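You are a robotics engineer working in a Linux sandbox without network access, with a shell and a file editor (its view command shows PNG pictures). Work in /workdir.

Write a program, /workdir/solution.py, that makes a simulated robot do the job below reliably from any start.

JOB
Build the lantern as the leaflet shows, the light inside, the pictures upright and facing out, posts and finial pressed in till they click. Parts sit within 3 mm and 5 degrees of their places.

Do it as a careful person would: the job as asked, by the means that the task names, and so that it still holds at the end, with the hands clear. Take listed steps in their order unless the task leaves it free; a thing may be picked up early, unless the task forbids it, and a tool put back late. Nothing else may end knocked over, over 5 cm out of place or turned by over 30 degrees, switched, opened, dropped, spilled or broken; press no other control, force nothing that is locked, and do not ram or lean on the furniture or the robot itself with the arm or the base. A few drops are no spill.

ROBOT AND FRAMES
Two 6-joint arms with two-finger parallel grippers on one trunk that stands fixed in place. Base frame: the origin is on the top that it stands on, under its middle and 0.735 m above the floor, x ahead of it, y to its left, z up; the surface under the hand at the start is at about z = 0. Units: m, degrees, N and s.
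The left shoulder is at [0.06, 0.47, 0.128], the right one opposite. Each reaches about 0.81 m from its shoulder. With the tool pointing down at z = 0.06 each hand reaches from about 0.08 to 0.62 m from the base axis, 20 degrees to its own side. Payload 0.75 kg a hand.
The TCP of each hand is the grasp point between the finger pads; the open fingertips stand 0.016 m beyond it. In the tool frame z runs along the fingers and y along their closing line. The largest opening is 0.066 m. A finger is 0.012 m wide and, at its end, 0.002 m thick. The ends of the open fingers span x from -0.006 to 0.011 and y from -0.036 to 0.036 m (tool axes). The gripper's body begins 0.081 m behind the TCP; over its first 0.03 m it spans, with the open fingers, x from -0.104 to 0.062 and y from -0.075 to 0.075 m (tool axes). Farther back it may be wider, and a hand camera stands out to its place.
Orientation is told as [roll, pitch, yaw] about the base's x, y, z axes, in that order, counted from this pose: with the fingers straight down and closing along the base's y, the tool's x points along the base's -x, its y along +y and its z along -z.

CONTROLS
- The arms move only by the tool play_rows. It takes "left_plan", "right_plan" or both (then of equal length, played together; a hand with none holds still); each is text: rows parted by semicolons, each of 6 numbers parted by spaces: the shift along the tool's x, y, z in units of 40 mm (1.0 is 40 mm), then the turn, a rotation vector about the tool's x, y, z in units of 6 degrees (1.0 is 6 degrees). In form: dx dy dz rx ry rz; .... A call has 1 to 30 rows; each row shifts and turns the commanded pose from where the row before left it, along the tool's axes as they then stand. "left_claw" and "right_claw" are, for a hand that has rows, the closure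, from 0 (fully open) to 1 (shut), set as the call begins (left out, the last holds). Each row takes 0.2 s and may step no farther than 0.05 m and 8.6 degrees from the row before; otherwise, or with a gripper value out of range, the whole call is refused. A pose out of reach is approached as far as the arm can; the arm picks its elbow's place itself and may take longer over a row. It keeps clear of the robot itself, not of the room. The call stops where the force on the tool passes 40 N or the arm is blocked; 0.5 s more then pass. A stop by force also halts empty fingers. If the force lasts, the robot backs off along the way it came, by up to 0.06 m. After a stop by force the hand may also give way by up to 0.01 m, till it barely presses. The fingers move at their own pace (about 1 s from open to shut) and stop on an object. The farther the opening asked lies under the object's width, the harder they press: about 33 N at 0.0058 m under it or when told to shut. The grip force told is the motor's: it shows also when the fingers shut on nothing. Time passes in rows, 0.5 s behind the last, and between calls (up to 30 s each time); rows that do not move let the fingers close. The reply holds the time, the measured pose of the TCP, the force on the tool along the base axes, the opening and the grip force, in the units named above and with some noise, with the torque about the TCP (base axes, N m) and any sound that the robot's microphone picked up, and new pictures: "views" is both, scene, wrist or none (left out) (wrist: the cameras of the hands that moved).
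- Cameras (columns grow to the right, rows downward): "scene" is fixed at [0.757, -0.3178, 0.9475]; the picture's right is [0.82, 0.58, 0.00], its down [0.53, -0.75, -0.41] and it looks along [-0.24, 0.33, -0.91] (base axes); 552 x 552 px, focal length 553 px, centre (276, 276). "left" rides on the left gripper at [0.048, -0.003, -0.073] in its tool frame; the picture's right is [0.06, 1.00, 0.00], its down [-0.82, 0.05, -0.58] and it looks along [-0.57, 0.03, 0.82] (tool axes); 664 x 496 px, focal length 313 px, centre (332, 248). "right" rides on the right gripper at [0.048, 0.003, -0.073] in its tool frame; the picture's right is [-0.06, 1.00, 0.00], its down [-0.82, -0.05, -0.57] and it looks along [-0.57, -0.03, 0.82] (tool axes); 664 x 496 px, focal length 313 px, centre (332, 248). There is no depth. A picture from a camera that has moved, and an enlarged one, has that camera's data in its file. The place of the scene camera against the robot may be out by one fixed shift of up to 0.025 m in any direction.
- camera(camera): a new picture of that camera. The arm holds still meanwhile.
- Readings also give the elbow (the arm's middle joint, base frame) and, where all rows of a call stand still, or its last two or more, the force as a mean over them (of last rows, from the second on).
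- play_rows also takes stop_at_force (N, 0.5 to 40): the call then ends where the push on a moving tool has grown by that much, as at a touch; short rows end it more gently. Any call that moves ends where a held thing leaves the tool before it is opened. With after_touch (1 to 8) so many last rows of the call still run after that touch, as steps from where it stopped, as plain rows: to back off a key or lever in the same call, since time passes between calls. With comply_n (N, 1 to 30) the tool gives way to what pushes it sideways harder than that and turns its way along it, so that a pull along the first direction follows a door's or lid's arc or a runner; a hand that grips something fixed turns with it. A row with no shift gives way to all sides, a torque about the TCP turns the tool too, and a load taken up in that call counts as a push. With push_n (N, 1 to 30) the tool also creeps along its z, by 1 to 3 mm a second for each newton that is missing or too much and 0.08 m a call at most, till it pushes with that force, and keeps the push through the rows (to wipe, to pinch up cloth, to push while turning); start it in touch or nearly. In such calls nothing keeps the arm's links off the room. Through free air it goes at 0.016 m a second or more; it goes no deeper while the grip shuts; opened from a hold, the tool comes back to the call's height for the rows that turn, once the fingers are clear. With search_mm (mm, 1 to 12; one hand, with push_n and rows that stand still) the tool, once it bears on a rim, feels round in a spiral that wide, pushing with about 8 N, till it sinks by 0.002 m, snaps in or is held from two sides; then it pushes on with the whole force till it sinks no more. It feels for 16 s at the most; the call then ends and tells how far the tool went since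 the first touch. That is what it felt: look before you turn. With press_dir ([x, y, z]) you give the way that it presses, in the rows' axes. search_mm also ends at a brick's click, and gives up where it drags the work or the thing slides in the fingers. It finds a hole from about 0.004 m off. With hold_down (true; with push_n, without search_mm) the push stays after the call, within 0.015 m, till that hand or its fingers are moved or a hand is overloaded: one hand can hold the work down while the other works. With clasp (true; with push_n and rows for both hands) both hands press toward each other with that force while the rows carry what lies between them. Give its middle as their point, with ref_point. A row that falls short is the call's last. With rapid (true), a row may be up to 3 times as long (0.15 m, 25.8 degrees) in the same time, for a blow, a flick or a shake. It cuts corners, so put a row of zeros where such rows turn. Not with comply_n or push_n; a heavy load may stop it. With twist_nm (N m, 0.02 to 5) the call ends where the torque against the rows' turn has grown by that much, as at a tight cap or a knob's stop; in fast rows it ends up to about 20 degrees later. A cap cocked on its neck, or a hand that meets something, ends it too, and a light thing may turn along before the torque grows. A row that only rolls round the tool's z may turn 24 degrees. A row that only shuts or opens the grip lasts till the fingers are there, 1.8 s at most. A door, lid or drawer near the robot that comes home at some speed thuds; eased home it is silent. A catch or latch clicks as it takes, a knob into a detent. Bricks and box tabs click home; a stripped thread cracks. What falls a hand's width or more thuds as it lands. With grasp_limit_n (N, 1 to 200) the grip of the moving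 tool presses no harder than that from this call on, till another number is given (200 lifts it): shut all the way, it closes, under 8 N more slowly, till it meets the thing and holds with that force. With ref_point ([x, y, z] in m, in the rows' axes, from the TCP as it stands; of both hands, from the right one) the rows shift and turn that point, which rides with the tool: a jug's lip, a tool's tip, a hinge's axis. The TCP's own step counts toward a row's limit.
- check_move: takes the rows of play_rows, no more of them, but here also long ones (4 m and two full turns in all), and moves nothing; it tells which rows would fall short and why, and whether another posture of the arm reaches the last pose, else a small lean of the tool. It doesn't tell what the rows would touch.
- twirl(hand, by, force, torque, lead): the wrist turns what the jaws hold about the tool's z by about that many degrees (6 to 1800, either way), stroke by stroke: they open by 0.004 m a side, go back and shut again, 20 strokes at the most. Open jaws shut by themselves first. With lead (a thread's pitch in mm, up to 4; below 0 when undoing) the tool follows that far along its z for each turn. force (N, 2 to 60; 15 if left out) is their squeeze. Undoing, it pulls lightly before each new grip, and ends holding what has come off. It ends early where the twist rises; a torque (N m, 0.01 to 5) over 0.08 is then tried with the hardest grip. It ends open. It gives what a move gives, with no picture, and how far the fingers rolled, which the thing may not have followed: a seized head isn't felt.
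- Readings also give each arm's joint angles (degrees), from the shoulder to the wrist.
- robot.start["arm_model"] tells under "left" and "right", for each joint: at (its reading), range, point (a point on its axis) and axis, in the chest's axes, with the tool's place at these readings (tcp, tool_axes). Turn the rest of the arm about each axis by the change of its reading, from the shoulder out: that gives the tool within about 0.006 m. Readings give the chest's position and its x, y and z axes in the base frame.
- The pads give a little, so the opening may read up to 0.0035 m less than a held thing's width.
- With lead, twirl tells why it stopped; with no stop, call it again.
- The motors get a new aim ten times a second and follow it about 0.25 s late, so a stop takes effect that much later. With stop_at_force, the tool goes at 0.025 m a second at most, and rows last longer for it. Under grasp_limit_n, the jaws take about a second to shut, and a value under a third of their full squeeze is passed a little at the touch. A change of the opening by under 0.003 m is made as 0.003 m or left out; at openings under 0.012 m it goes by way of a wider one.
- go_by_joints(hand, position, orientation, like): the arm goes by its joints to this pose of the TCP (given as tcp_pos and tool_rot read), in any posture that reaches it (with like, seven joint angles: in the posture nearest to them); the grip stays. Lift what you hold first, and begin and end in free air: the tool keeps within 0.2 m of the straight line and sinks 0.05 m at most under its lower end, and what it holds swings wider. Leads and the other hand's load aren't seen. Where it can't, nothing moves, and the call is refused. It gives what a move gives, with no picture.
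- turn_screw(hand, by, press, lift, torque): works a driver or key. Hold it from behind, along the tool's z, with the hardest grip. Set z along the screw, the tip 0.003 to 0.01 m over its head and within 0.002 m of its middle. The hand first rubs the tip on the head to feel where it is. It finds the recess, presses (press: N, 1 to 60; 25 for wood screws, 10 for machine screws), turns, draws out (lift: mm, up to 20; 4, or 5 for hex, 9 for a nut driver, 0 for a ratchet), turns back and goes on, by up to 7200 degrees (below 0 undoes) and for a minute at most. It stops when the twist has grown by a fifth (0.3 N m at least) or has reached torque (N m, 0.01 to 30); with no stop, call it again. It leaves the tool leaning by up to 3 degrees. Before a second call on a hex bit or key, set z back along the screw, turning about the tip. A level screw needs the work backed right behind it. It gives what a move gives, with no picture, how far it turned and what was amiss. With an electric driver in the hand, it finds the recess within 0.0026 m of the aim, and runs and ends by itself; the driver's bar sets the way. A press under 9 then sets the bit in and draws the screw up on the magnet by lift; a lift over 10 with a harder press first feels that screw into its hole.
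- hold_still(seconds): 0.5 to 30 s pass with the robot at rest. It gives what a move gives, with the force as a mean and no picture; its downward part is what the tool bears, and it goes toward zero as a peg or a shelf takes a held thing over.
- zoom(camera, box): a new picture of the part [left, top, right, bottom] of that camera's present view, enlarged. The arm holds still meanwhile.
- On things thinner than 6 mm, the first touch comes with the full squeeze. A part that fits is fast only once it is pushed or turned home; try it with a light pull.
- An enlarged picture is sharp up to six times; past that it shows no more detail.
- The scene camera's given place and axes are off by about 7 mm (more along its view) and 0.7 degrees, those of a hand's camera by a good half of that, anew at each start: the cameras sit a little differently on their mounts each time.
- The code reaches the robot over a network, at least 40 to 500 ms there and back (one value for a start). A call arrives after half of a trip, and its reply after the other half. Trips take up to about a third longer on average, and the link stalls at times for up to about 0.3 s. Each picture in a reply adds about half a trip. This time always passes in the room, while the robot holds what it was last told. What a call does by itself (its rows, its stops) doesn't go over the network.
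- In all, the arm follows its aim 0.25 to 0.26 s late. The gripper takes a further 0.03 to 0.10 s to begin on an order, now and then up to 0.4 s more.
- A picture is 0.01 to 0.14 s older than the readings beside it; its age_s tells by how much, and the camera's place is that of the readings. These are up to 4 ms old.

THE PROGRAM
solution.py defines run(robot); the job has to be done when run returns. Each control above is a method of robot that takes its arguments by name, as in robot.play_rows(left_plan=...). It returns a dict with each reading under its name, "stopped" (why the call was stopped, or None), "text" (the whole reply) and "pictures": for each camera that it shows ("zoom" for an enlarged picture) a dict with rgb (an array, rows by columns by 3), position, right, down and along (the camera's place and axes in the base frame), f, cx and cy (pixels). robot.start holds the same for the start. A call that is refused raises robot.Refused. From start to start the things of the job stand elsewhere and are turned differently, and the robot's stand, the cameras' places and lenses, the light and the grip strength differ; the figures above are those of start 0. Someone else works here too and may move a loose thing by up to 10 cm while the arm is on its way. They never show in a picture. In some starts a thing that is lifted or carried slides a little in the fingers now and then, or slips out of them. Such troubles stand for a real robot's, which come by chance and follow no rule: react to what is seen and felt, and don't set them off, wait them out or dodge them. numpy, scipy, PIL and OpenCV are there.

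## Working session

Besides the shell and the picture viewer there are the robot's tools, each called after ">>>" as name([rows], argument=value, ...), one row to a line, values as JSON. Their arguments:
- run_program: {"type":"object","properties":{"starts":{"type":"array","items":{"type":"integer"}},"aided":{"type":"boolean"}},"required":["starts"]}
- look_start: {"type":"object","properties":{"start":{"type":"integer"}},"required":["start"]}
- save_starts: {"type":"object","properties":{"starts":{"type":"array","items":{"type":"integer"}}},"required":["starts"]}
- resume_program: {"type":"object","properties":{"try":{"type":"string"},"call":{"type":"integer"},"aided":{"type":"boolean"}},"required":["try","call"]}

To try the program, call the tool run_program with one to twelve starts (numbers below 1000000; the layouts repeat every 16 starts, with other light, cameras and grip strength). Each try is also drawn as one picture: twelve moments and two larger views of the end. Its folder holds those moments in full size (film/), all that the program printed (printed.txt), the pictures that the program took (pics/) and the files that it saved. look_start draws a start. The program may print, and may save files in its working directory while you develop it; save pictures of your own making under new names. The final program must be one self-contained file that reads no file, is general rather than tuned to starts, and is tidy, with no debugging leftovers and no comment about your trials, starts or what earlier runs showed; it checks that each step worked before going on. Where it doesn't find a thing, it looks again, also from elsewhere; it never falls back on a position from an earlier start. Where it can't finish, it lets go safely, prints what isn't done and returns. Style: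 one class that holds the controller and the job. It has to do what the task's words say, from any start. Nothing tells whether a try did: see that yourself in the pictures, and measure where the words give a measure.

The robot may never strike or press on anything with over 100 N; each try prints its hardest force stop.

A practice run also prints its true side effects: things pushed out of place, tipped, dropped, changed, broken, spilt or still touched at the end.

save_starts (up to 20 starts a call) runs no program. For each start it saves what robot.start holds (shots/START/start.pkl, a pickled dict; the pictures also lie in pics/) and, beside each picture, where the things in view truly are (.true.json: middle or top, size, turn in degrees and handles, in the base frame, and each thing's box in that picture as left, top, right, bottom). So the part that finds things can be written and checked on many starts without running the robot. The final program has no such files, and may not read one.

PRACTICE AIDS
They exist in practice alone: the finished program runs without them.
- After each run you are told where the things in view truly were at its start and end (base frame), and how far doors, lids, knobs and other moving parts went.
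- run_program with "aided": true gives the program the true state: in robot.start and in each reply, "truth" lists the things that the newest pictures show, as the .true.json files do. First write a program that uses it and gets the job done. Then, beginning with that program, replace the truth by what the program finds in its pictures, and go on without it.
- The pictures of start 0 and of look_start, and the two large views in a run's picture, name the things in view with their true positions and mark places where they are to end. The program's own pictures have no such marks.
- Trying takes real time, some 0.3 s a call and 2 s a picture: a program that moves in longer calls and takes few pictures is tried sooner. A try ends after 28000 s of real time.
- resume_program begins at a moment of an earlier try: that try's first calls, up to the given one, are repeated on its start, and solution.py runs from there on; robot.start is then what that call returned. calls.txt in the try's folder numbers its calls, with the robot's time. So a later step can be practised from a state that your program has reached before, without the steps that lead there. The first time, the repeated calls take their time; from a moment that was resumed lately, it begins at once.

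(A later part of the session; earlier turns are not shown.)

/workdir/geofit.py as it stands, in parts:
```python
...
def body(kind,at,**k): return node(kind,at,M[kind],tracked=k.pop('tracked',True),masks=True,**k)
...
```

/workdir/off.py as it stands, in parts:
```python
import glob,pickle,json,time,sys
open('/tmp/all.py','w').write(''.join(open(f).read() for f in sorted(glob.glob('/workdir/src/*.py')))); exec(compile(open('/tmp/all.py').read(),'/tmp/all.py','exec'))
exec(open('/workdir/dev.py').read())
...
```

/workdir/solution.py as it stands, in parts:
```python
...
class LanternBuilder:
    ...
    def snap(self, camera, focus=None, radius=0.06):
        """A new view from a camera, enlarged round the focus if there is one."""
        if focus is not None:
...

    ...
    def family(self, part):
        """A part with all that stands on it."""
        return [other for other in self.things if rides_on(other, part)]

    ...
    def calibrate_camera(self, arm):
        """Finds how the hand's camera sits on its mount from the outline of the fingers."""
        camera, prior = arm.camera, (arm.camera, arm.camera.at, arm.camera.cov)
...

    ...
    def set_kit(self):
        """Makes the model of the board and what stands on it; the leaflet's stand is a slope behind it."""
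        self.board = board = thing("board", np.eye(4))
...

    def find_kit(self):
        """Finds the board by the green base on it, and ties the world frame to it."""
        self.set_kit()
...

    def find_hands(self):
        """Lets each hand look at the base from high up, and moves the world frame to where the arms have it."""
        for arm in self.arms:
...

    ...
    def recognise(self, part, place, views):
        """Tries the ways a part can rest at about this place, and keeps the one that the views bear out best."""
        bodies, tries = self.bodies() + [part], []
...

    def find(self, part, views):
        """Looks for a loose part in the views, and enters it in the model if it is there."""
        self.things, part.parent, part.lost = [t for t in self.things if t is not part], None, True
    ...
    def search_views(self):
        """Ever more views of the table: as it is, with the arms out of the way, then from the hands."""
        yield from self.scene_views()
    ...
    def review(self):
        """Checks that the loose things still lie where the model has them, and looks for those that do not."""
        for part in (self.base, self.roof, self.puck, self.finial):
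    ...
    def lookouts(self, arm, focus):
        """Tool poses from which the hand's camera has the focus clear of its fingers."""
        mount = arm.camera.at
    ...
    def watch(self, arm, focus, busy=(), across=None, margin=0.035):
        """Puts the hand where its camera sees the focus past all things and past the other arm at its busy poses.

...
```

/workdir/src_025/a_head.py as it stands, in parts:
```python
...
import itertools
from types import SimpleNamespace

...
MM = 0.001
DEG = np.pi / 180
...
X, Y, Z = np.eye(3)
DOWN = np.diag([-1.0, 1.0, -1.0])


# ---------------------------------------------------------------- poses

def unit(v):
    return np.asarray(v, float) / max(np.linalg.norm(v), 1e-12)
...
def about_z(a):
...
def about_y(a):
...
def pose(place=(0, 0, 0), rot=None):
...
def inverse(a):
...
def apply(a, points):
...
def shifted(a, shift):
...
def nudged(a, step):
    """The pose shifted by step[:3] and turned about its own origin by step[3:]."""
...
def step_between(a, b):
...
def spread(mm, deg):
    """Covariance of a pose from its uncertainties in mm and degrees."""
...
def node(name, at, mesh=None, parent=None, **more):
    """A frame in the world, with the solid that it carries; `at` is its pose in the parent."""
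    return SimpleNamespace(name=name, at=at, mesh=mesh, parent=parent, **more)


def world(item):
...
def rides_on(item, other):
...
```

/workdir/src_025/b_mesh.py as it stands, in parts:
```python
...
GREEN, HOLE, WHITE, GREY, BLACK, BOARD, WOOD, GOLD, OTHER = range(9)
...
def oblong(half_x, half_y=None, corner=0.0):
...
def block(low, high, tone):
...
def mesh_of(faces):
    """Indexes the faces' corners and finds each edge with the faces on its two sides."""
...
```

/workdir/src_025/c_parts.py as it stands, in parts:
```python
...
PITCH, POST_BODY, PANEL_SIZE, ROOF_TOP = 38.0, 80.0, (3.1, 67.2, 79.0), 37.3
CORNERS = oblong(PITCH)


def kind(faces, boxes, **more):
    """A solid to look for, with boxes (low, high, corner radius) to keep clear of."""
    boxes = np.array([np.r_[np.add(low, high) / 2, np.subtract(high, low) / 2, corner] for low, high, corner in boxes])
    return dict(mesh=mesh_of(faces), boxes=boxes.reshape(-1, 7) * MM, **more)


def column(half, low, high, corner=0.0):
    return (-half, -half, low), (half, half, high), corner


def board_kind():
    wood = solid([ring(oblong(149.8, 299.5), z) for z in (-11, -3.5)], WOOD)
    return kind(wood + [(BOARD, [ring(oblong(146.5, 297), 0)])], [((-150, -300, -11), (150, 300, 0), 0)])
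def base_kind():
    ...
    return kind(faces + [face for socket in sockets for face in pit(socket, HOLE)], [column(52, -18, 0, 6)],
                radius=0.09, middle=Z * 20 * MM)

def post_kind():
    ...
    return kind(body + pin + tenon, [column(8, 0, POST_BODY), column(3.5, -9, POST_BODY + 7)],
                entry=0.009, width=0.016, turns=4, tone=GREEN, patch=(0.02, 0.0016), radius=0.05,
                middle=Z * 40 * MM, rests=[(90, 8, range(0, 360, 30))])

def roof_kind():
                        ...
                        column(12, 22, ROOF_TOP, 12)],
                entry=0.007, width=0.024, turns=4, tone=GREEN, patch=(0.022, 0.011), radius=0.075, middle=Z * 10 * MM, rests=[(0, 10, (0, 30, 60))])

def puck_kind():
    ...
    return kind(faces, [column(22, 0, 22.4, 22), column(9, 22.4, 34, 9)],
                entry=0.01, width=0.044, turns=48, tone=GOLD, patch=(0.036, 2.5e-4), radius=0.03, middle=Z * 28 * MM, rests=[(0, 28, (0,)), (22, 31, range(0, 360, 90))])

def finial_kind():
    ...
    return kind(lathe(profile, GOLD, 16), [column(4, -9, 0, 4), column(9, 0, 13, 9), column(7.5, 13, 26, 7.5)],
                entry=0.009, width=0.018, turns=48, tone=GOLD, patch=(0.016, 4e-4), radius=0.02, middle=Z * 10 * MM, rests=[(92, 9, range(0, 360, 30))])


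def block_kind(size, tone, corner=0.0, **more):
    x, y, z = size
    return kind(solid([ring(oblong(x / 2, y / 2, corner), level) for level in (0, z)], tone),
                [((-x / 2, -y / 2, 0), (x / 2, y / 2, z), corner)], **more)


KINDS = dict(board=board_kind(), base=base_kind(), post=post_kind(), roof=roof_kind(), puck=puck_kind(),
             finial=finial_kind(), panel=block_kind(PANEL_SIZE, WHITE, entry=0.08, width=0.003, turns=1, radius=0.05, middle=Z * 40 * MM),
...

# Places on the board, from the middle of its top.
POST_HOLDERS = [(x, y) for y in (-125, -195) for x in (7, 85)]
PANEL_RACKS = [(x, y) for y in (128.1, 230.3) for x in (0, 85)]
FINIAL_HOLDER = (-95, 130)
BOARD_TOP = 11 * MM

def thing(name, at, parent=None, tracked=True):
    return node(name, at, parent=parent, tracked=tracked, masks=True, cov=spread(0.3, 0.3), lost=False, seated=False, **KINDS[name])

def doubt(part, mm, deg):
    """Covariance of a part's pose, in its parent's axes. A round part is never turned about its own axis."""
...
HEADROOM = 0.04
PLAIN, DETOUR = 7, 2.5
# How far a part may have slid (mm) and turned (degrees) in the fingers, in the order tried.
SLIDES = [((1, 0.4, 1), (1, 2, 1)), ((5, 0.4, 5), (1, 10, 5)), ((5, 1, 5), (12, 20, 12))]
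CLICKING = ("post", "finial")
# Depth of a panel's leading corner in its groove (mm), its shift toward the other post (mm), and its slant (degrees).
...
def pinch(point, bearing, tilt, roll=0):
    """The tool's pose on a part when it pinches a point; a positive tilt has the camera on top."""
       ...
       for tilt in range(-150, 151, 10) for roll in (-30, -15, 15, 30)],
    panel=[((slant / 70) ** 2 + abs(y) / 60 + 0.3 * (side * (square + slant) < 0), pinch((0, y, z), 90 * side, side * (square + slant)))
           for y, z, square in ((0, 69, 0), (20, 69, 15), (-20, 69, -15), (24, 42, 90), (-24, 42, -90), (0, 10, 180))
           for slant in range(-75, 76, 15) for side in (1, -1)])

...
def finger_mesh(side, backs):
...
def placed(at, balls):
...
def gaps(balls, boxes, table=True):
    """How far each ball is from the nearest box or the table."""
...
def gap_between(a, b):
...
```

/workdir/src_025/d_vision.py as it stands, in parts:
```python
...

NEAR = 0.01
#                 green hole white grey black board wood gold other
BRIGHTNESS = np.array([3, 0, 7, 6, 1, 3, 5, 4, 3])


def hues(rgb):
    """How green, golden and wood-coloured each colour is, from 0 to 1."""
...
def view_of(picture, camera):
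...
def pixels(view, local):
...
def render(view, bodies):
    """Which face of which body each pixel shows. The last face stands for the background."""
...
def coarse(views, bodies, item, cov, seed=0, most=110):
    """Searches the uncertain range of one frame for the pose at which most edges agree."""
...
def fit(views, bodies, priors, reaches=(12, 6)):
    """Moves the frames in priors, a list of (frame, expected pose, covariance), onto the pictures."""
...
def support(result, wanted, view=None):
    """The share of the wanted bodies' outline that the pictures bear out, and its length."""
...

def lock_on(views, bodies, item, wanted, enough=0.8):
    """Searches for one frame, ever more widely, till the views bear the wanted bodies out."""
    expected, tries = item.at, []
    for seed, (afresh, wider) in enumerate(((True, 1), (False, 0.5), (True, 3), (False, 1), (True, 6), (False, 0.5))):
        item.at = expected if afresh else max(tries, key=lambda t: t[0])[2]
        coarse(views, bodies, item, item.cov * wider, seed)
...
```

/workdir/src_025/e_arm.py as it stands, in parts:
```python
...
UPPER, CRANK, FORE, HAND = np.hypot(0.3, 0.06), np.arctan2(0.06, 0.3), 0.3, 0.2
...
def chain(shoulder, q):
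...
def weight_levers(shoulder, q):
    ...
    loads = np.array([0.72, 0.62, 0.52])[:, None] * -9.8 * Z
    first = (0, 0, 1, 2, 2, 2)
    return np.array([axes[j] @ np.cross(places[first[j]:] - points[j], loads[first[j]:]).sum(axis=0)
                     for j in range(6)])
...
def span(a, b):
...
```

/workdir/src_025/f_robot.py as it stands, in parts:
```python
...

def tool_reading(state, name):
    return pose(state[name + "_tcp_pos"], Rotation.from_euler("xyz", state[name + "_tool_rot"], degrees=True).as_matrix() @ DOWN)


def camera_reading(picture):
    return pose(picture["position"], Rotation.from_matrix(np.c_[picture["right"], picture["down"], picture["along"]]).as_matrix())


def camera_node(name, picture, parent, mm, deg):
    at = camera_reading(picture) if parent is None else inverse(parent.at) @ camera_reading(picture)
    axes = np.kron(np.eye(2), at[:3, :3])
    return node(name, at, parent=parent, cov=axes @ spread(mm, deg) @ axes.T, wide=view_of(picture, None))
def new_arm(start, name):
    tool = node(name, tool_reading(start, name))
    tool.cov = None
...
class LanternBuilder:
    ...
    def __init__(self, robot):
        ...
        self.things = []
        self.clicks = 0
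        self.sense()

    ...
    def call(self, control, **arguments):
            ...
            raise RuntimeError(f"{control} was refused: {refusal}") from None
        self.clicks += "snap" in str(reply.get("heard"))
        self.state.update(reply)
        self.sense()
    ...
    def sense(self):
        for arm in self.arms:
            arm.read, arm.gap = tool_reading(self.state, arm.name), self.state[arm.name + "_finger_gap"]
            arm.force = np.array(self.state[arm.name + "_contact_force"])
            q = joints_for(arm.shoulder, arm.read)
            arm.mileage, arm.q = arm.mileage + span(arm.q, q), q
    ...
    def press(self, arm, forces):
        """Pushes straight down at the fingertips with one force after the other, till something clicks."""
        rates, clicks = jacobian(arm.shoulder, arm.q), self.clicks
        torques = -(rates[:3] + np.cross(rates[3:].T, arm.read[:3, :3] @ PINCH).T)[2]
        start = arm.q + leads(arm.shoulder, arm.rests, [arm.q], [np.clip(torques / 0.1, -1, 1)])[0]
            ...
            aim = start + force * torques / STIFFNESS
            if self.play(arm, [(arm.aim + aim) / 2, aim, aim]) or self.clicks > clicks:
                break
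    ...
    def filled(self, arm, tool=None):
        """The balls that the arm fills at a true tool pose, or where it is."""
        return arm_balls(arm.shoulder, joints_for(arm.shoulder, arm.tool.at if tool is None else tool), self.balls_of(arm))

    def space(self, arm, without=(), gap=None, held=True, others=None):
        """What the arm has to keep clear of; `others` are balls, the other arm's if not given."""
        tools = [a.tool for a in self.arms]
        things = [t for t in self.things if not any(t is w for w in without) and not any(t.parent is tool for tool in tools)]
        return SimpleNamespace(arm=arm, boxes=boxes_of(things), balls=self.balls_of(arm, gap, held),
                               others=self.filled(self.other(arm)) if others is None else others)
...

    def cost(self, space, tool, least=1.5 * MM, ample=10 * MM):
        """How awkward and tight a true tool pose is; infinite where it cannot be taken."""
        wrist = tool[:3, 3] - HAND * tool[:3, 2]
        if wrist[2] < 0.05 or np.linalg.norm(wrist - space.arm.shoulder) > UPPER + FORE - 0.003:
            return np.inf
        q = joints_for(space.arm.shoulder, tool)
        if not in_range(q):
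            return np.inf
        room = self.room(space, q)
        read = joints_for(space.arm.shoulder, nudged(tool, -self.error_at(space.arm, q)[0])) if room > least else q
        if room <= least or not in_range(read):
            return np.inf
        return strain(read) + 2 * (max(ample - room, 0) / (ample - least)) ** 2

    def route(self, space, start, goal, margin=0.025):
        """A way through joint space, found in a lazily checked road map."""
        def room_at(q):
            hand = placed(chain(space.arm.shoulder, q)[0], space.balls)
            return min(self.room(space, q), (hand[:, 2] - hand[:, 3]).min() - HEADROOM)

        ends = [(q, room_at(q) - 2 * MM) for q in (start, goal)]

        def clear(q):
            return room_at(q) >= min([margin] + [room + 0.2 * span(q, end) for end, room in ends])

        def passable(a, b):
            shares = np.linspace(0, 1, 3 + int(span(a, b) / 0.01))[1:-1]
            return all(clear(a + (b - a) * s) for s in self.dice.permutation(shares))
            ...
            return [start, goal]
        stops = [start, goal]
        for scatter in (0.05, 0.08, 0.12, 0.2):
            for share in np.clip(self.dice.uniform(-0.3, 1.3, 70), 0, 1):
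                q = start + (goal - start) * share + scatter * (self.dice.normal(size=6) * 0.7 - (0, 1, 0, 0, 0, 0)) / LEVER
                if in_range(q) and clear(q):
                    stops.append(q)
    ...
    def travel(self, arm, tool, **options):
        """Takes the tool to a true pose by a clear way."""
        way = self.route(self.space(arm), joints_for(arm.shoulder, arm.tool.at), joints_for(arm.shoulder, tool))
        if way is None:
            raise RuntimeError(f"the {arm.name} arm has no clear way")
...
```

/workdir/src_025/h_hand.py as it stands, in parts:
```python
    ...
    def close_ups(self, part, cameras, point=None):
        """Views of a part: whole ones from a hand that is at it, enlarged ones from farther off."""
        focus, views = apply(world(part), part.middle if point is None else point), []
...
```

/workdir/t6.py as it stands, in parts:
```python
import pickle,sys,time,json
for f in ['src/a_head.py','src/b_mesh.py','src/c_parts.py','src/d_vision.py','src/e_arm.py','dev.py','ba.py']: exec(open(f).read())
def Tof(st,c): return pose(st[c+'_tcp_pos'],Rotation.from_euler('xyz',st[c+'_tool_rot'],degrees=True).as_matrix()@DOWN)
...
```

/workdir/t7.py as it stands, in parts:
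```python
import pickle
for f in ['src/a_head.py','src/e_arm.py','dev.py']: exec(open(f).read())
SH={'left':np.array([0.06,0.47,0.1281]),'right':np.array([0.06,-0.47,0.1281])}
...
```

View /workdir/v/a.png

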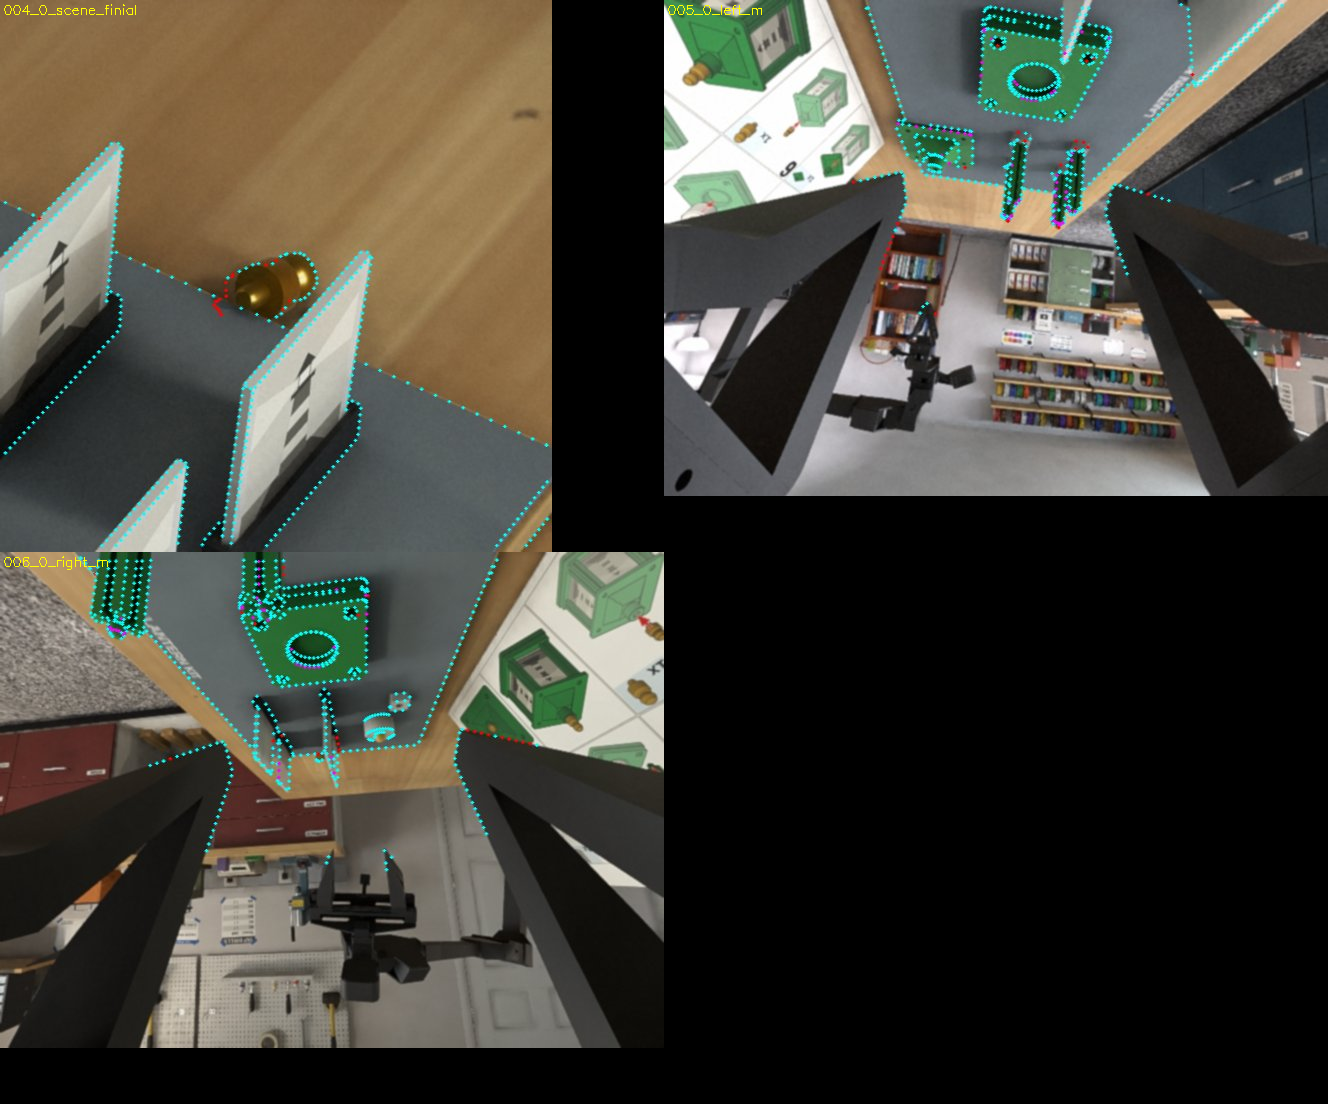

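```bash
cd /workdir && ls runs/025_start29 runs/025_start29/pics | head -24 | tr '\n' ' '; echo; sed -n '388,394p' runs/025_start29/calls.txt | cut -c1-250; cat runs/025_start29/pics/$(ls runs/025_start29/pics | grep json | sed -n 200p); du -sh runs/025_start29 runs; df -h /workdir | tail -1; cat dev.py
```

```text
runs/025_start29: arms.pkl calls.txt ck film film.png log.txt ov pics printed.txt solution.py  runs/025_start29/pics: 000_left.json 000_left.png 000_right.json 000_right.png 000_scene.json 000_scene.png 005_left.json 005_left.png 010_right.json 010_right.png 011_zoom.json 
388 575.1 s zoom
389 581.3 s play_rows
390 581.5 s camera
391 581.8 s zoom
392 582.2 s zoom
393 585.6 s play_rows
394 585.9 s camera
{"position": [0.2589, 0.0945, 0.2279], "right": [0.664, 0.7465, -0.0426], "down": [0.1205, -0.0506, 0.9914], "along": [0.7379, -0.6635, -0.1235], "f": 862.4, "cx": 349.9, "cy": 509.7, "age_s": 0.112}328M	runs/025_start29
4.9G	runs
/dev/vda        252G  6.6G   75G   9% /
import numpy as np, cv2
def overlay(res, k=0, scale=1):
    f=res.scans[k]; im=np.clip(f.view.rgb,0,255).astype(np.uint8)[...,::-1].copy()
    im=cv2.resize(im,None,fx=scale,fy=scale,interpolation=cv2.INTER_CUBIC)
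    pts=np.empty_like(f.point)
    for n in np.unique(f.body): pts[f.body==n]=apply(world(f.bodies[n]),f.point[f.body==n])
    sp=project(f.view,pts)
    for s,h,t in zip(sp,f.hit,f.tone):
        cv2.circle(im,tuple((((s+.5)*scale-.5)*16).astype(int).tolist()),18,(255,255,0) if h else ((0,0,255) if t[0]!=t[1] else (255,0,255)),-1,cv2.LINE_AA,4)
    return im
def grid(ims,cols,out,sc=1):
    H=max(i.shape[0] for i in ims); W=max(i.shape[1] for i in ims); rows=(len(ims)+cols-1)//cols
    M=np.zeros((H*rows,W*cols,3),np.uint8)
    for k,i in enumerate(ims): M[k//cols*H:k//cols*H+i.shape[0],k%cols*W:k%cols*W+i.shape[1]]=i
    cv2.imwrite(out,cv2.resize(M,None,fx=sc,fy=sc,interpolation=cv2.INTER_AREA))
def campose(p): 
    R=np.c_[p['right'],p['down'],p['along']]; u,_,vt=np.linalg.svd(R); return pose(p['position'],u@vt)
np.set_printoptions(precision=2,suppress=True,linewidth=170)
```

```bash
cd /workdir && grep -h "claw .* 0.0 ->" runs/025_start*/log.txt | awk '{print $7}' | sort -n | uniq -c | tr '\n' ';'; echo; grep -h "claw" runs/0[01]*/log.txt 2>/dev/null | grep " 0.0 -> [-0]" | head; python3 - <<'P'
import re,glob,collections
d=collections.defaultdict(list)
for f in glob.glob('runs/025_start*/log.txt'):
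    for l in open(f):
        m=re.search(r'\] +(\w+) moved.*sup ([\d.]+)/(\d+)',l)
        if m: d[m[1]].append((float(m[2]),int(m[3])))
import numpy as np
for k,v in d.items():
    v=np.array(v); print(k,len(v),'share pct',np.percentile(v[:,0],[0,1,5,25,50,90]).round(2),'len',np.percentile(v[:,1],[0,1,5,50]))
P
```

```text
      5 1.7;     31 1.8;     18 1.9;      2 2.0;      4 15.0;     20 15.1;     13 15.2;      2 15.3;      1 15.4;      1 16.3;      2 16.4;      4 16.5;      6 16.6;      1 17.7;      1 18.6;      1 22.5;      2 22.9;      6 23.0;      1 23.2;      2 42.0;      1 42.1;      1 42.2;      1 42.3;      2 42.4;      3 42.5;      1 42.7;      1 43.0;
base 1089 share pct [0.   0.   0.76 0.92 0.96 1.  ] len [ 0.  0.  7. 90.]
puck 108 share pct [0.44 0.63 0.7  0.82 0.89 0.97] len [ 30.    54.07  81.35 163.5 ]
post 338 share pct [0.64 0.7  0.74 0.81 0.86 0.99] len [28. 32. 36. 91.]
panel 409 share pct [0.66 0.81 0.89 0.96 0.98 1.  ] len [ 39.  41.  52. 162.]
roof 92 share pct [0.3  0.79 0.88 0.92 0.94 0.98] len [137.   139.73 149.55 306.  ]
finial 110 share pct [0.37 0.39 0.65 0.86 0.91 0.98] len [13.   16.09 24.15 72.5 ]
```

```bash
cd /workdir && grep -h "heard" runs/02[45]_*/log.txt | sed 's/.*heard/heard/' | sort | uniq -c; cat > /tmp/e1.py <<'P'
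import sys; sys.path.insert(0,'/workdir')
from sub import *
# ---- parts
between('src/c_parts.py','def kind(faces','def column','''def kind(faces, boxes, **more):
    """A solid to look for, with boxes (low, high, corner radius) to keep clear of.

    A loose part also has: the tone and area of its patch in a picture, the share of its outline that a good fit
    finds, its middle and radius, the ways it can rest (tilt, height of the middle, yaws), the width at which it
    is gripped, how many turns about its axis are alike, and how deep it enters its seat.
    """
    boxes = np.array([np.r_[np.add(low, high) / 2, np.subtract(high, low) / 2, corner] for low, high, corner in boxes])
    return dict(mesh=mesh_of(faces), boxes=boxes * MM, **more)


''')
sub('src/c_parts.py','''                radius=0.09, middle=Z * 20 * MM)''','''                tone=GREEN, area=0.011, good=0.85, middle=Z * 20 * MM, radius=0.09, rests=[(0, 38, ALL_ROUND)])''')
sub('src/c_parts.py','''                entry=0.009, width=0.016, turns=4, tone=GREEN, patch=(0.02, 0.0016), radius=0.05,
                middle=Z * 40 * MM, rests=[(90, 8, range(0, 360, 30))])''','''                tone=GREEN, area=0.0016, good=0.76, middle=Z * 40 * MM, radius=0.05,
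                rests=[(90, 8, ALL_ROUND), (80, 14, ALL_ROUND), (100, 14, ALL_ROUND), (0, 49, QUARTER_ROUND)],
                width=0.016, turns=4, entry=0.009)''')
sub('src/c_parts.py','''                entry=0.007, width=0.024, turns=4, tone=GREEN, patch=(0.022, 0.011), radius=0.075, middle=Z * 10 * MM, rests=[(0, 10, (0, 30, 60))])''','''                tone=GREEN, area=0.011, good=0.85, middle=Z * 10 * MM, radius=0.075, rests=[(0, 10, QUARTER_ROUND)],
                width=0.024, turns=4, entry=0.007)''')
sub('src/c_parts.py','''                entry=0.01, width=0.044, turns=48, tone=GOLD, patch=(0.036, 2.5e-4), radius=0.03, middle=Z * 28 * MM, rests=[(0, 28, (0,)), (22, 31, range(0, 360, 90))])''','''                tone=GOLD, area=2.5e-4, good=0.8, middle=Z * 28 * MM, radius=0.03,
                rests=[(0, 28, (0,)), (22, 31, ALL_ROUND[::2]), (90, 22, ALL_ROUND)],
                width=0.044, turns=48, entry=0.01)''')
sub('src/c_parts.py','''                entry=0.009, width=0.018, turns=48, tone=GOLD, patch=(0.016, 4e-4), radius=0.02, middle=Z * 10 * MM, rests=[(92, 9, range(0, 360, 30))])''','''                tone=GOLD, area=4e-4, good=0.78, middle=Z * 10 * MM, radius=0.02,
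                rests=[(92, 9, ALL_ROUND), (70, 11, ALL_ROUND), (112, 11, ALL_ROUND)],
                width=0.018, turns=48, entry=0.009)''')
between('src/c_parts.py','KINDS = dict(','# Places on the board','''def panel_kind():
    return block_kind(PANEL_SIZE, WHITE) | dict(
        tone=WHITE, area=0.005, good=0.9, middle=Z * 40 * MM, radius=0.05, rests=[(50, 27, ALL_ROUND)],
        width=0.003, turns=1, entry=0.08)


KINDS = dict(board=board_kind(), base=base_kind(), post=post_kind(), roof=roof_kind(), puck=puck_kind(),
             finial=finial_kind(), panel=panel_kind(),
             holder=block_kind((24, 24, 11), GREY, 2), rack=block_kind((10.2, 75, 14), BLACK),
             leaflet=kind(block((-4, -205, 0), (0, 205, 310), WHITE), [((-50, -212, 0), (4, 212, 315), 0)]))

''')
sub('src/c_parts.py','def block_kind(size, tone, corner=0.0, **more):','def block_kind(size, tone, corner=0.0):')
sub('src/c_parts.py','corner)], **more)','corner)])')
sub('src/c_parts.py','CORNERS = oblong(PITCH)\n','CORNERS = oblong(PITCH)\nALL_ROUND, QUARTER_ROUND = range(0, 360, 30), range(0, 90, 30)\n')
between('src/c_parts.py','def thing(','def doubt','''def thing(name, at, parent=None):
    return node(name, at, parent=parent, tracked=True, masks=True, cov=spread(0.3, 0.3), home=at,
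                lost=False, studied=True, clicked=False, seated=False, **KINDS[name])


''')
between('src/c_parts.py','# How far a part may have slid','CLICKING','''# How far (mm, degrees) a part may be off, in the order tried: in the fingers, where it lies, in its seat.
SLIDES = [((1, 0.4, 1), (1, 2, 1)), ((5, 0.4, 5), (1, 10, 5)), ((5, 1, 5), (12, 20, 12))]
STRAYS = [(1.5, 2), (4, 6), (8, 12)]
SEATINGS = [((0.7, 0.7, 2), 1.5), ((2, 2, 5), 4)]
''')
sub('src/c_parts.py','''    panel=[((slant / 70) ** 2 + abs(y) / 60 + 0.3 * (side * (square + slant) < 0), pinch((0, y, z), 90 * side, side * (square + slant)))
''','''    panel=[((slant / 70) ** 2 + abs(y) / 60 + 0.3 * (side * (square + slant) < 0),
            pinch((0, y, z), 90 * side, side * (square + slant)))
''')
# ---- vision
between('src/d_vision.py','\n\n\n\ndef lock_on',None,'''

def evidence(share, length):
    """About the log odds that something is where a fit has it, from its support."""
    return 0.4 * length * (share - FOUND)


def glance(views, bodies, item, wanted):
    """The support for the wanted bodies about where they are; nothing is moved."""
    expected = item.at
    result = fit(views, bodies, [(item, expected, spread(1, 1))])
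    item.at = expected
    return support(result, wanted)


def lock_on(views, bodies, item, wanted, ranges, enough=0.8):
    """Searches ever wider ranges, given as covariances, for one frame till the views bear the wanted bodies out."""
    expected, tries = item.at, []
    for (level, cov), afresh in itertools.product(enumerate(ranges), (True, False)):
        item.at = expected if afresh else max(tries, key=first)[2]
        coarse(views, bodies, item, cov if afresh else cov / 2, seed=len(tries))
        share, length = support(fit(views, bodies, [(item, expected, 2 * cov)], (8,)), wanted)
        off = step_between(expected, item.at)
        tries.append((evidence(share, length) - 2 * level - off @ np.linalg.solve(cov, off) / 2, share, item.at, cov))
        if share > enough and length > 15:
            break
    _, share, item.at, item.cov = max(tries, key=first)
    return share


''')
sub('src/d_vision.py','NEAR = 0.01\n','NEAR = 0.01\n# A thing is there if this share of its outline is found; with fewer edge samples than HIDDEN it cannot be told.\nFOUND, HIDDEN = 0.55, 12\n')
sub('src/a_head.py','''def unit(v):''','''def first(items):
    return items[0]


def unit(v):''')
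sub('src/e_arm.py','first = (0, 0, 1, 2, 2, 2)','borne = (0, 0, 1, 2, 2, 2)')
sub('src/e_arm.py','places[first[j]:] - points[j], loads[first[j]:]','places[borne[j]:] - points[j], loads[borne[j]:]')
P
python3 /tmp/e1.py; grep -n "first" src/[a-f]*.py
```

```text
      1 heard': 'snap', 'stops so far': '1, the hardest at 41 N'} []
      1 heard': 'snap', 'stops so far': '1, the hardest at 42 N'} []
     65 heard': 'snap'} []
src/a_head.py:26:def first(items):
src/d_vision.py:117:        first, last = a + (b - a) * t0[:, None], a + (b - a) * t1[:, None]
src/d_vision.py:118:        run = pixels(view, last) - pixels(view, first)
src/d_vision.py:123:        share = share * first[of, 2] / (share * first[of, 2] + (1 - share) * last[of, 2])
src/d_vision.py:125:                      first[of] + share[:, None] * (last - first)[of],
src/d_vision.py:312:        item.at = expected if afresh else max(tries, key=first)[2]
src/d_vision.py:319:    _, share, item.at, item.cov = max(tries, key=first)
src/f_robot.py:103:        for first in range(0, len(rows) - 1, 30):
src/f_robot.py:104:            part = rows[first:first + 31]
```

```bash
cd /workdir && cat > /tmp/e2.py <<'P'
import sys,re,glob; sys.path.insert(0,'/workdir')
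from sub import *
sub('src/a_head.py','''def first(items):
    return items[0]


''','')
sub('src/a_head.py','from types import','from operator import attrgetter, itemgetter\nfrom types import')
sub('src/a_head.py','DOWN = np.diag([-1.0, 1.0, -1.0])\n','DOWN = np.diag([-1.0, 1.0, -1.0])\nFIRST, COST = itemgetter(0), attrgetter("cost")\n')
for f in glob.glob('/workdir/src/*.py'):
    s=open(f).read(); s=s.replace('key=first','key=FIRST'); s=re.sub(r'key=lambda (\w+): \1\[0\]','key=FIRST',s); s=re.sub(r'key=lambda (\w+): \1\.cost','key=COST',s); open(f,'w').write(s)
F='src/f_robot.py'
between(F,'def tool_reading','def camera_node','''def tool_reading(state, name):
    rot = Rotation.from_euler("xyz", state[name + "_tool_rot"], degrees=True)
    return pose(state[name + "_tcp_pos"], rot.as_matrix() @ DOWN)


def camera_reading(picture):
    rot = Rotation.from_matrix(np.c_[picture["right"], picture["down"], picture["along"]])
    return pose(picture["position"], rot.as_matrix())


''')
between(F,'    tool = node(name, tool_reading','    return SimpleNamespace(\n        name=name','''    tool = node(name, tool_reading(start, name), cov=None)
    chest = pose(start["chest position"], np.transpose(start["chest axes"]))
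    shoulder = apply(chest, start["arm_model"][name]["point"][1])
    fingers = [node("finger", np.eye(4), finger_mesh(side, backs), tool, tracked=backs[0] < 30, masks=True, side=side)
               for side in (1, -1) for backs in ((25, 0), (97, 65, 42, 28, 25))]
''')
sub(F,'''        self.clicks = 0
        self.sense()''','''        self.heading, self.shunned, self.daring = None, [], 0.0
        self.set_kit()
        self.sense()''')
sub(F,'''        self.clicks += "snap" in str(reply.get("heard"))
''','''        for arm in self.arms:
            if arm.held and arm.held.name in CLICKING and "snap" in str(reply.get("heard")):
                arm.held.clicked = True
''')
between(F,'        rates, clicks = jacobian','        torques =','        rates = jacobian(arm.shoulder, arm.q)\n')
sub(F,'or self.clicks > clicks:','or arm.held.clicked:')
sub(F,'till something clicks','till the held part clicks')
sub(F,'''        return arm_balls(arm.shoulder, joints_for(arm.shoulder, arm.tool.at if tool is None else tool), self.balls_of(arm))''','''        q = joints_for(arm.shoulder, arm.tool.at if tool is None else tool)
        return arm_balls(arm.shoulder, q, self.balls_of(arm))''')
sub(F,'''        tools = [a.tool for a in self.arms]
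        things = [t for t in self.things if not any(t is w for w in without) and not any(t.parent is tool for tool in tools)]
''','''        without = [*without, *(each.held for each in self.arms)]
        things = [item for item in self.things if not any(item is other for other in without)]
''')
between(F,'    def cost(self','        def passable','''    def cost(self, space, tool, least=1.5 * MM, ample=10 * MM):
        """How awkward and tight a true tool pose is; infinite where it cannot be taken."""
        arm, wrist, least = space.arm, tool[:3, 3] - HAND * tool[:3, 2], least - self.daring
        if wrist[2] < 0.05 or np.linalg.norm(wrist - arm.shoulder) > UPPER + FORE - 0.003:
            return np.inf
        q = joints_for(arm.shoulder, tool)
        room = self.room(space, q) if in_range(q) else -np.inf
        if room <= least:
            return np.inf
        read = joints_for(arm.shoulder, nudged(tool, -self.error_at(arm, q)[0]))
        setbacks = sum(its_arm is arm and span(q, goal) < 0.04 for its_arm, goal in self.shunned)
        return strain(read) + 2 * (max(ample - room, 0) / (ample - least)) ** 2 + 2 * setbacks if in_range(read) else np.inf

    def route(self, space, start, goal, margin, headroom):
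        """A way through joint space, found in a lazily checked road map."""
        shoulder = space.arm.shoulder

        def room_at(q):
            hand = placed(chain(shoulder, q)[0], space.balls)
            return min(self.room(space, q), (hand[:, 2] - hand[:, 3]).min() - headroom)

        ends = [(q, room_at(q) - 2 * MM) for q in (start, goal)]

        def clear(q):
            return in_range(q, -8 * DEG) and room_at(q) >= min([margin] + [room + 0.2 * span(q, end) for end, room in ends])

''')
sub(F,'''        stops = [start, goal]
        for scatter''','''        above = [joints_for(shoulder, shifted(chain(shoulder, q)[0], Z * rise)) for q in (start, goal) for rise in (0.04, 0.1)]
        stops = [start, goal] + [q for q in above if in_range(q) and clear(q)]
        for scatter''')
sub(F,'return in_range(q, -8 * DEG) and room_at','return room_at')
between(F,'        way = self.route(self.space(arm)','        if way is None:','''        start, goal = joints_for(arm.shoulder, arm.tool.at), joints_for(arm.shoulder, tool)
        self.heading, space = (arm, goal), self.space(arm)
        way = self.route(space, start, goal, 0.025, HEADROOM) or self.route(space, start, goal, 0.008, 0)
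''')
sub(F,'''                q = start + (goal - start) * share + scatter * (self.dice.normal(size=6) * 0.7 - (0, 1, 0, 0, 0, 0)) / LEVER
''','''                aside = self.dice.normal(size=6) * 0.7 - (0, 1, 0, 0, 0, 0)
                q = start + (goal - start) * share + scatter * aside / LEVER
''')
sub(F,'''        return strain(read) + 2 * (max(ample - room, 0) / (ample - least)) ** 2 + 2 * setbacks if in_range(read) else np.inf
''','''        tight = (max(ample - room, 0) / (ample - least)) ** 2
        return strain(read) + 2 * tight + 2 * setbacks if in_range(read) else np.inf
''')
sub(F,'''        above = [joints_for(shoulder, shifted(chain(shoulder, q)[0], Z * rise)) for q in (start, goal) for rise in (0.04, 0.1)]
''','''        above = [joints_for(shoulder, shifted(chain(shoulder, q)[0], Z * rise))
                 for q in (start, goal) for rise in (0.04, 0.1)]
''')
P
python3 /tmp/e2.py; cat > src/g_sight.py <<'P'

    # ------------------------------------------------------------ looking

    def snap(self, camera, focus=None, radius=0.06):
        """A new view from a camera, enlarged round the focus if there is one."""
        if focus is not None:
            local, size = apply(inverse(world(camera)), focus), np.array(camera.wide.size)
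            half = size * np.clip(radius * camera.wide.f / max(local[2], NEAR) / size.min(), 1 / 12, 1 / 2)
            middle = np.clip(pixels(camera.wide, local), half, size - half)
            box = np.round(np.r_[middle - half, middle + half]).astype(int).tolist()
            return view_of(self.call("zoom", camera=camera.name, box=box)["pictures"]["zoom"], camera)
        return view_of(self.call("camera", camera=camera.name)["pictures"][camera.name], camera)

    def close_ups(self, part, cameras, point=None):
        """Views of a part: whole ones from a hand that is at it, enlarged ones from farther off."""
        focus, views = apply(world(part), part.middle if point is None else point), []
        for camera in cameras:
            near = np.linalg.norm(world(camera)[:3, 3] - focus) < 0.16
            views.append(self.snap(camera) if near else self.snap(camera, focus, part.radius + 0.04))
        return views

    def all_cameras(self):
        return [arm.camera for arm in self.arms] + [self.scene]

    def bodies(self):
        return self.things + [part for arm in self.arms for part in (*arm.fingers, arm.palm, arm.lens, arm.forearm)]

    def family(self, part):
        """A part with all that stands on it."""
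        return [other for other in [self.base, *self.parts] if rides_on(other, part)]

    def measure(self, views, part=None, doubts=()):
        """Fits the hands, the cameras, the loose base and a part to the views, and learns the arms' errors."""
        bodies, base = self.bodies(), self.base
        frames = [arm.tool for arm in self.arms] + [self.scene, base] + ([part] if part else [])
        expected, before = [frame.at for frame in frames], [np.trace(arm.tool.cov) for arm in self.arms]
        self.scene.cov = self.scene.cov + spread(0.1, 0.02)
        base.cov = base.cov + spread((0.3, 0.3, 0.01), (0.01, 0.01, 0.3))
        for arm in self.arms:
            own = [view for view in views if view.camera is arm.camera]
            if own and np.trace(arm.tool.cov[:3, :3]) > (1.2 * MM) ** 2:
                lock_on(own, bodies, arm.tool, [t for t in self.things if t is not arm.held], widening(arm.tool.cov))
        if np.trace(base.cov[:3, :3]) > (1.5 * MM) ** 2 and not base.lost:
            lock_on(views, bodies, base, self.family(base), widening(base.cov))
        if part:
            lock_on(views, bodies, part, [part], [doubt(part, *each) for each in doubts], part.good)
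        result = fit(views, bodies, [(frame, at, frame.cov + spread(0.02, 0.01)) for frame, at in zip(frames, expected)])
        for k, frame in enumerate(frames):
            frame.cov = result.cov[6 * k:6 * k + 6, 6 * k:6 * k + 6]
        share, length = support(result, self.family(base))
        if length > 60 and share < 0.6:
            base.lost = True
            raise RuntimeError("the base is not where it was")
        for arm, unsure in zip(self.arms, before):
            if any(view.camera is arm.camera for view in views) and np.trace(arm.tool.cov) < 0.8 * unsure:
                error, noise = step_between(arm.read, arm.tool.at), arm.tool.cov + spread(0.05, 0.02)
                arm.sights = (arm.sights + [(posture(arm.shoulder, arm.q, arm.mileage), error, noise)])[-70:]
                arm.errors = error_model(arm.sights)
        return result

    def sees(self, part, views, doubts):
        """Measures a part, and tells whether it is there; one that is hidden is taken to be."""
        expected = part.at
        if glance(views, self.bodies(), part, [part])[1] < HIDDEN:
            self.measure(views)
            return True
        there = support(self.measure(views, part, doubts), [part])[0] > FOUND
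        if not there:
            part.at = expected
        return there

    # ------------------------------------------------------------ watching with a free hand

    @staticmethod
    def lookouts(arm, focus):
        """Tool poses from which the hand's camera has the focus clear of its fingers."""
        mount = arm.camera.at
        sight = mount[:3, :3] @ unit((0, -0.33, 1))
        pitch = np.arctan2(sight[0], sight[2])
        for bearing, rise, distance, roll in itertools.product(
                range(0, 360, 15), (25, 35, 48, 62), (0.2, 0.27, 0.35), (0, 90, 180, 270)):
            rot = about_z(bearing * DEG) @ about_y((90 + rise) * DEG) @ about_z(roll * DEG)
            eye = focus - distance * rot[:, 2]
            rot = rot @ about_y(-pitch)
            yield pose(eye - rot @ mount[:3, 3], rot)

    def watch(self, arm, focus, busy=()):
        """Puts the hand where its camera sees the focus past all things and past the other arm at its busy poses."""
        other, camera = self.other(arm), arm.camera
        crowd = np.vstack([self.filled(other, tool) for tool in [other.tool.at, *busy]])
        blinds = np.vstack([self.filled(other, tool) for tool in busy or [other.tool.at]])
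        space, now = self.space(arm, others=crowd), joints_for(arm.shoulder, arm.tool.at)
        scene_line, tries, rated = unit(focus - self.scene.at[:3, 3]), [], []
        for tool in [arm.tool.at, *self.lookouts(arm, focus)]:
            q, eye = joints_for(arm.shoulder, tool), tool @ camera.at
            line, (u, v) = focus - eye[:3, 3], pixels(camera.wide, apply(inverse(eye), focus)) / camera.wide.size
            if in_range(q, 3 * DEG) and abs(u - 0.5) < 0.3 and 0.08 < v < 0.36 and line @ eye[:3, 2] > 0.1:
                effort = 0.3 * strain(q) + 0.8 * span(now, q) + 0.4 * (tool is not arm.tool.at)
                tries.append((effort + 2 * np.linalg.norm(line) + 3 * (unit(line) @ scene_line) ** 2, tool, q, line))
        for cost, tool, q, line in sorted(tries, key=FIRST):
            if len(rated) > 5 and cost > min(rated, key=FIRST)[0]:
                break
            if self.room(space, q) > 0.035:
                ray = np.c_[focus - np.outer(np.linspace(0.03, 0.2, 18), unit(line)), np.zeros(18)]
                free = min(gaps(ray, space.boxes).min(), gap_between(ray, blinds) + 0.005)
                rated.append((cost + 3 * np.clip(1 - free / 0.012, 0, 1.5), tool))
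        tool = min(rated, key=FIRST)[1] if rated else self.parking(arm)
        if tool is not arm.tool.at:
            self.travel(arm, tool)
            self.rest(arm)
            self.measure([self.snap(camera)])

    # ------------------------------------------------------------ finding the kit

    def set_kit(self):
        """Makes the model of the board and what stands on it; the leaflet's stand is a slope behind it."""
        self.board = board = thing("board", np.eye(4))
        self.base = thing("base", pose(Z * 18 * MM), board)
        self.base.cov = spread((0.5, 0.5, 0.02), (0.02, 0.02, 0.5))
        self.posts = [thing("post", pose(np.r_[at, 11] * MM), board) for at in POST_HOLDERS]
        self.panels = [thing("panel", pose(np.r_[at, 0] * MM), board) for at in PANEL_RACKS]
        self.puck, self.roof, self.finial = (thing(name, np.eye(4), board) for name in ("puck", "roof", "finial"))
        self.parts = [self.puck, *self.posts, *self.panels, self.roof, self.finial]
        self.kit = [board, self.base, *self.posts, *self.panels]
        self.kit += [thing("holder", pose(np.r_[at, 0] * MM), board) for at in POST_HOLDERS + [FINIAL_HOLDER]]
        self.kit += [thing("rack", pose(np.r_[at, 0] * MM), board) for at in PANEL_RACKS]
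        self.leaflet = thing("leaflet", pose((-0.195, 0, -BOARD_TOP), about_y(-27.5 * DEG)), board)

    def calibrate_camera(self, arm):
        """Finds how the hand's camera sits on its mount from the outline of the fingers."""
        camera, prior = arm.camera, (arm.camera, arm.camera.at, arm.camera.cov)
        views = [view_of(self.robot.start["pictures"][arm.name], camera), self.snap(camera)]
        coarse(views, arm.fingers, camera, camera.cov)
        fit(views, arm.fingers, [prior], (12, 6, 4))

    def blobs(self, view, part):
        """Where patches of the part's colour lie that the model does not explain, the best in size first."""
        green, gold, wood = hues(view.rgb)
        light = view.rgb.mean(axis=2)
        mask = {GREEN: green, GOLD: gold * (light > 35), WHITE: (1 - green) * (1 - wood) * (light > 150)}[part.tone] > 0.5
        bodies = self.bodies()
        drawn, leaflet = render(view, bodies), [k for k, body in enumerate(bodies) if body is self.leaflet]
        explained = np.isin(drawn.tone[drawn.face], (part.tone, HOLE)) | np.isin(drawn.body[drawn.face], leaflet)
        mask &= ~ndimage.binary_dilation(explained, iterations=2)
        labels, _ = ndimage.label(ndimage.binary_dilation(mask, iterations=2))
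        camera, found = world(view.camera), []
        for k, box in enumerate(ndimage.find_objects(labels)):
            rows, columns = np.nonzero((labels[box] == k + 1) & mask[box])
            middle = columns.mean() + box[1].start, rows.mean() + box[0].start
            ray = camera[:3, :3] @ np.r_[(middle - view.centre) / view.f, 1]
            depth = (0.025 - camera[2, 3]) / min(ray[2], -1e-3)
            place, size = camera[:3, 3] + depth * ray, len(rows) * (depth / view.f) ** 2
            if 0.2 < place[0] < 0.74 and abs(place[1]) < 0.6 and part.area / 8 < size < part.area * 6:
                found.append((abs(np.log(size / part.area)), place))
        return [place for _, place in sorted(found, key=FIRST)]

    def find_kit(self):
        """Finds the board by the green base on it, and ties the world frame to it."""
        board, kit = self.board, self.kit
        bodies, scene = self.bodies() + kit, (self.scene, self.scene.at, self.scene.cov)
        view, tries = self.snap(self.scene, (0.38, -0.04, 0), 0.45), []
        for place in self.blobs(view, self.base)[:5]:
            board.at = pose((*place[:2], BOARD_TOP))
            coarse([view], bodies, board, spread((12, 12, 8), (0.7, 0.7, 5)))
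            tries.append((support(fit([view], bodies, [(board, board.at, spread(10, 2))]), kit)[0], board.at))
        share, seen = max(tries, key=FIRST, default=(0, None))
        if share < 0.4:
            return False
        board.at = pose((*seen[:2, 3], BOARD_TOP), about_z(np.arctan2(seen[1, 0], seen[0, 0])))
        self.scene.at = board.at @ inverse(seen) @ self.scene.at
        self.scene.cov = fit([view], bodies, [scene, (board, board.at, spread((15, 15, 0.01), (0.01, 0.01, 6)))]).cov[:6, :6]
        fit([view], bodies, [scene])
        self.things, leaflet = kit + [self.leaflet], self.leaflet
        if lock_on([view], self.bodies(), leaflet, [leaflet], widening(spread((15, 20, 1), (0.2, 0.5, 3))), 0.7) < 0.4:
            leaflet.boxes = leaflet.boxes + (0.015, 0, 0, 0.015, 0.03, 0, 0)
        leaflet.tracked = False
        return True

    def face_panel(self, panel):
        """Measures how a panel leans in its rack, and turns its model so that x points out of the picture."""
        view, = self.close_ups(panel, [self.scene])
        self.sees(panel, [view], [((0.4, 1, 0.2), (0.2, 5, 0.5))])
        bodies = self.bodies()
        drawn = render(view, bodies)
        face = np.isin(drawn.body[drawn.face], [k for k, body in enumerate(bodies) if body is panel])
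        light = view.rgb.mean(axis=2)[ndimage.binary_erosion(face, iterations=12)]
        if len(light) > 2000:
            pictured = np.percentile(light, 3) < 0.75 * np.percentile(light, 80)
            if pictured != (apply(inverse(world(panel)), self.scene.at[:3, 3])[0] > 0):
                panel.at = panel.at @ pose(rot=about_z(np.pi))
        panel.home = panel.at

    def find_hands(self):
        """Lets each hand look at the base from high up, and moves the world frame to where the arms have it."""
        for arm in self.arms:
            side = np.sign(arm.shoulder[1])
            rot = about_z(side * 90 * DEG) @ about_y(40 * DEG) @ about_z(np.pi) @ DOWN
            self.travel(arm, pose(self.board.at[:3, 3] + (-0.03, side * 0.17, 0.2), rot))
            self.measure([self.snap(arm.camera)])
        shift = np.mean([step_between(arm.tool.at, arm.read) for arm in self.arms], axis=0) * (1, 1, 0, 0, 0, 0)
        for frame in (self.board, self.scene):
            frame.at = nudged(frame.at, shift)
        for arm in self.arms:
            arm.sights = [(at, error + shift, noise) for at, error, noise in arm.sights]
            arm.errors = error_model(arm.sights) if arm.sights else None
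        self.sense()

    # ------------------------------------------------------------ finding loose parts

    def recognise(self, part, place, views):
        """Tries the ways a part can rest at about this place, and keeps the one that the views bear out best."""
        family, tries = self.family(part), []
        bodies = [body for body in self.bodies() if not rides_on(body, part)] + family
        tools = [(arm.tool, arm.tool.at, arm.tool.cov) for arm in self.arms if arm.camera is views[0].camera]
        floor = BOARD_TOP * (np.abs(apply(inverse(self.board.at), place)[:2]) < (0.15, 0.3)).all()
        ray, cov = world(views[0].camera)[:3, 3] - place, spread(5 + 40 * part.radius, (10, 10, 14))
        for tilt, height, yaws in part.rests:
            middle = place + ray * (floor + height * MM - place[2]) / ray[2]
            for yaw in yaws:
                at = pose(middle, about_z(yaw * DEG) @ about_y(tilt * DEG)) @ pose(-part.middle)
                part.at = expected = inverse(self.board.at) @ at
                coarse(views, bodies, part, cov)
                share, length = support(fit(views, bodies, [(part, expected, cov), *tools]), family)
                tries.append((evidence(share, length), share * (length > HIDDEN), part.at))
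                for tool, at, _ in tools:
                    tool.at = at
        _, share, part.at = max(tries, key=FIRST)
        part.cov = doubt(part, 2, 3)
        return share

    def spot(self, part, views):
        """Looks for a loose part in the views, and enters it in the model if it is there."""
        self.things = [item for item in self.things if not rides_on(item, part)]
        for view in views:
            for place in self.blobs(view, part)[:4]:
                if self.recognise(part, place, [self.snap(view.camera, place, part.radius + 0.03)]) > FOUND:
                    self.things += self.family(part)
                    part.lost = part.studied = False
                    return

    def study(self, part):
        """Looks at a part from a hand as well, since one view leaves its place and tilt in doubt."""
        place = apply(world(part), part.middle)
        arm = min(self.arms, key=lambda each: np.linalg.norm(place - each.shoulder) + bool(each.held))
        self.watch(arm, place)
        views = [self.snap(camera, place, part.radius + 0.03) for camera in (arm.camera, self.scene)]
        part.lost, part.studied = self.recognise(part, place, views) < FOUND, True

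    def scene_views(self):
        middle = self.board.at[:3, 3]
        return [self.snap(self.scene, middle + (0, side * 0.22, 0), 0.3) for side in (-1, 1)]

    def search_views(self):
        """Ever more views of the table: as it is, with the arms out of the way, then from the hands."""
        yield from self.scene_views()
        for arm in self.arms:
            self.park(arm)
        yield from self.scene_views()
        for out, ahead in itertools.product((0.26, 0.08), (0.1, -0.1)):
            for arm in self.arms:
                self.watch(arm, apply(self.board.at, (ahead, np.sign(arm.shoulder[1]) * out, 0)))
                yield self.snap(arm.camera)

    def in_place(self, part):
        """Whether the scene camera leaves the part where the model has it."""
        share, length = glance(self.close_ups(part, [self.scene]), self.bodies(), part, self.family(part))
        return length < 15 or share > 0.45

    def review(self):
        """Checks that the loose things still lie where the model has them, and looks for those that do not."""
        for part in (self.base, self.puck, self.roof, self.finial):
            if part.parent is self.board and not part.lost:
                part.lost = not self.in_place(part)
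        for part in (self.base, *self.parts):
            if part.lost:
                self.spot(part, self.search_views())
        for part in (self.base, *self.parts):
            if not part.studied:
                self.study(part)
P
python3 - <<'P'
import sys; sys.path.insert(0,'/workdir')
from sub import *
sub('src/d_vision.py','def lock_on(','''def widening(cov):
    return [cov, 3 * cov, 6 * cov]


def lock_on(''')
P
```

```text
(no output)
```

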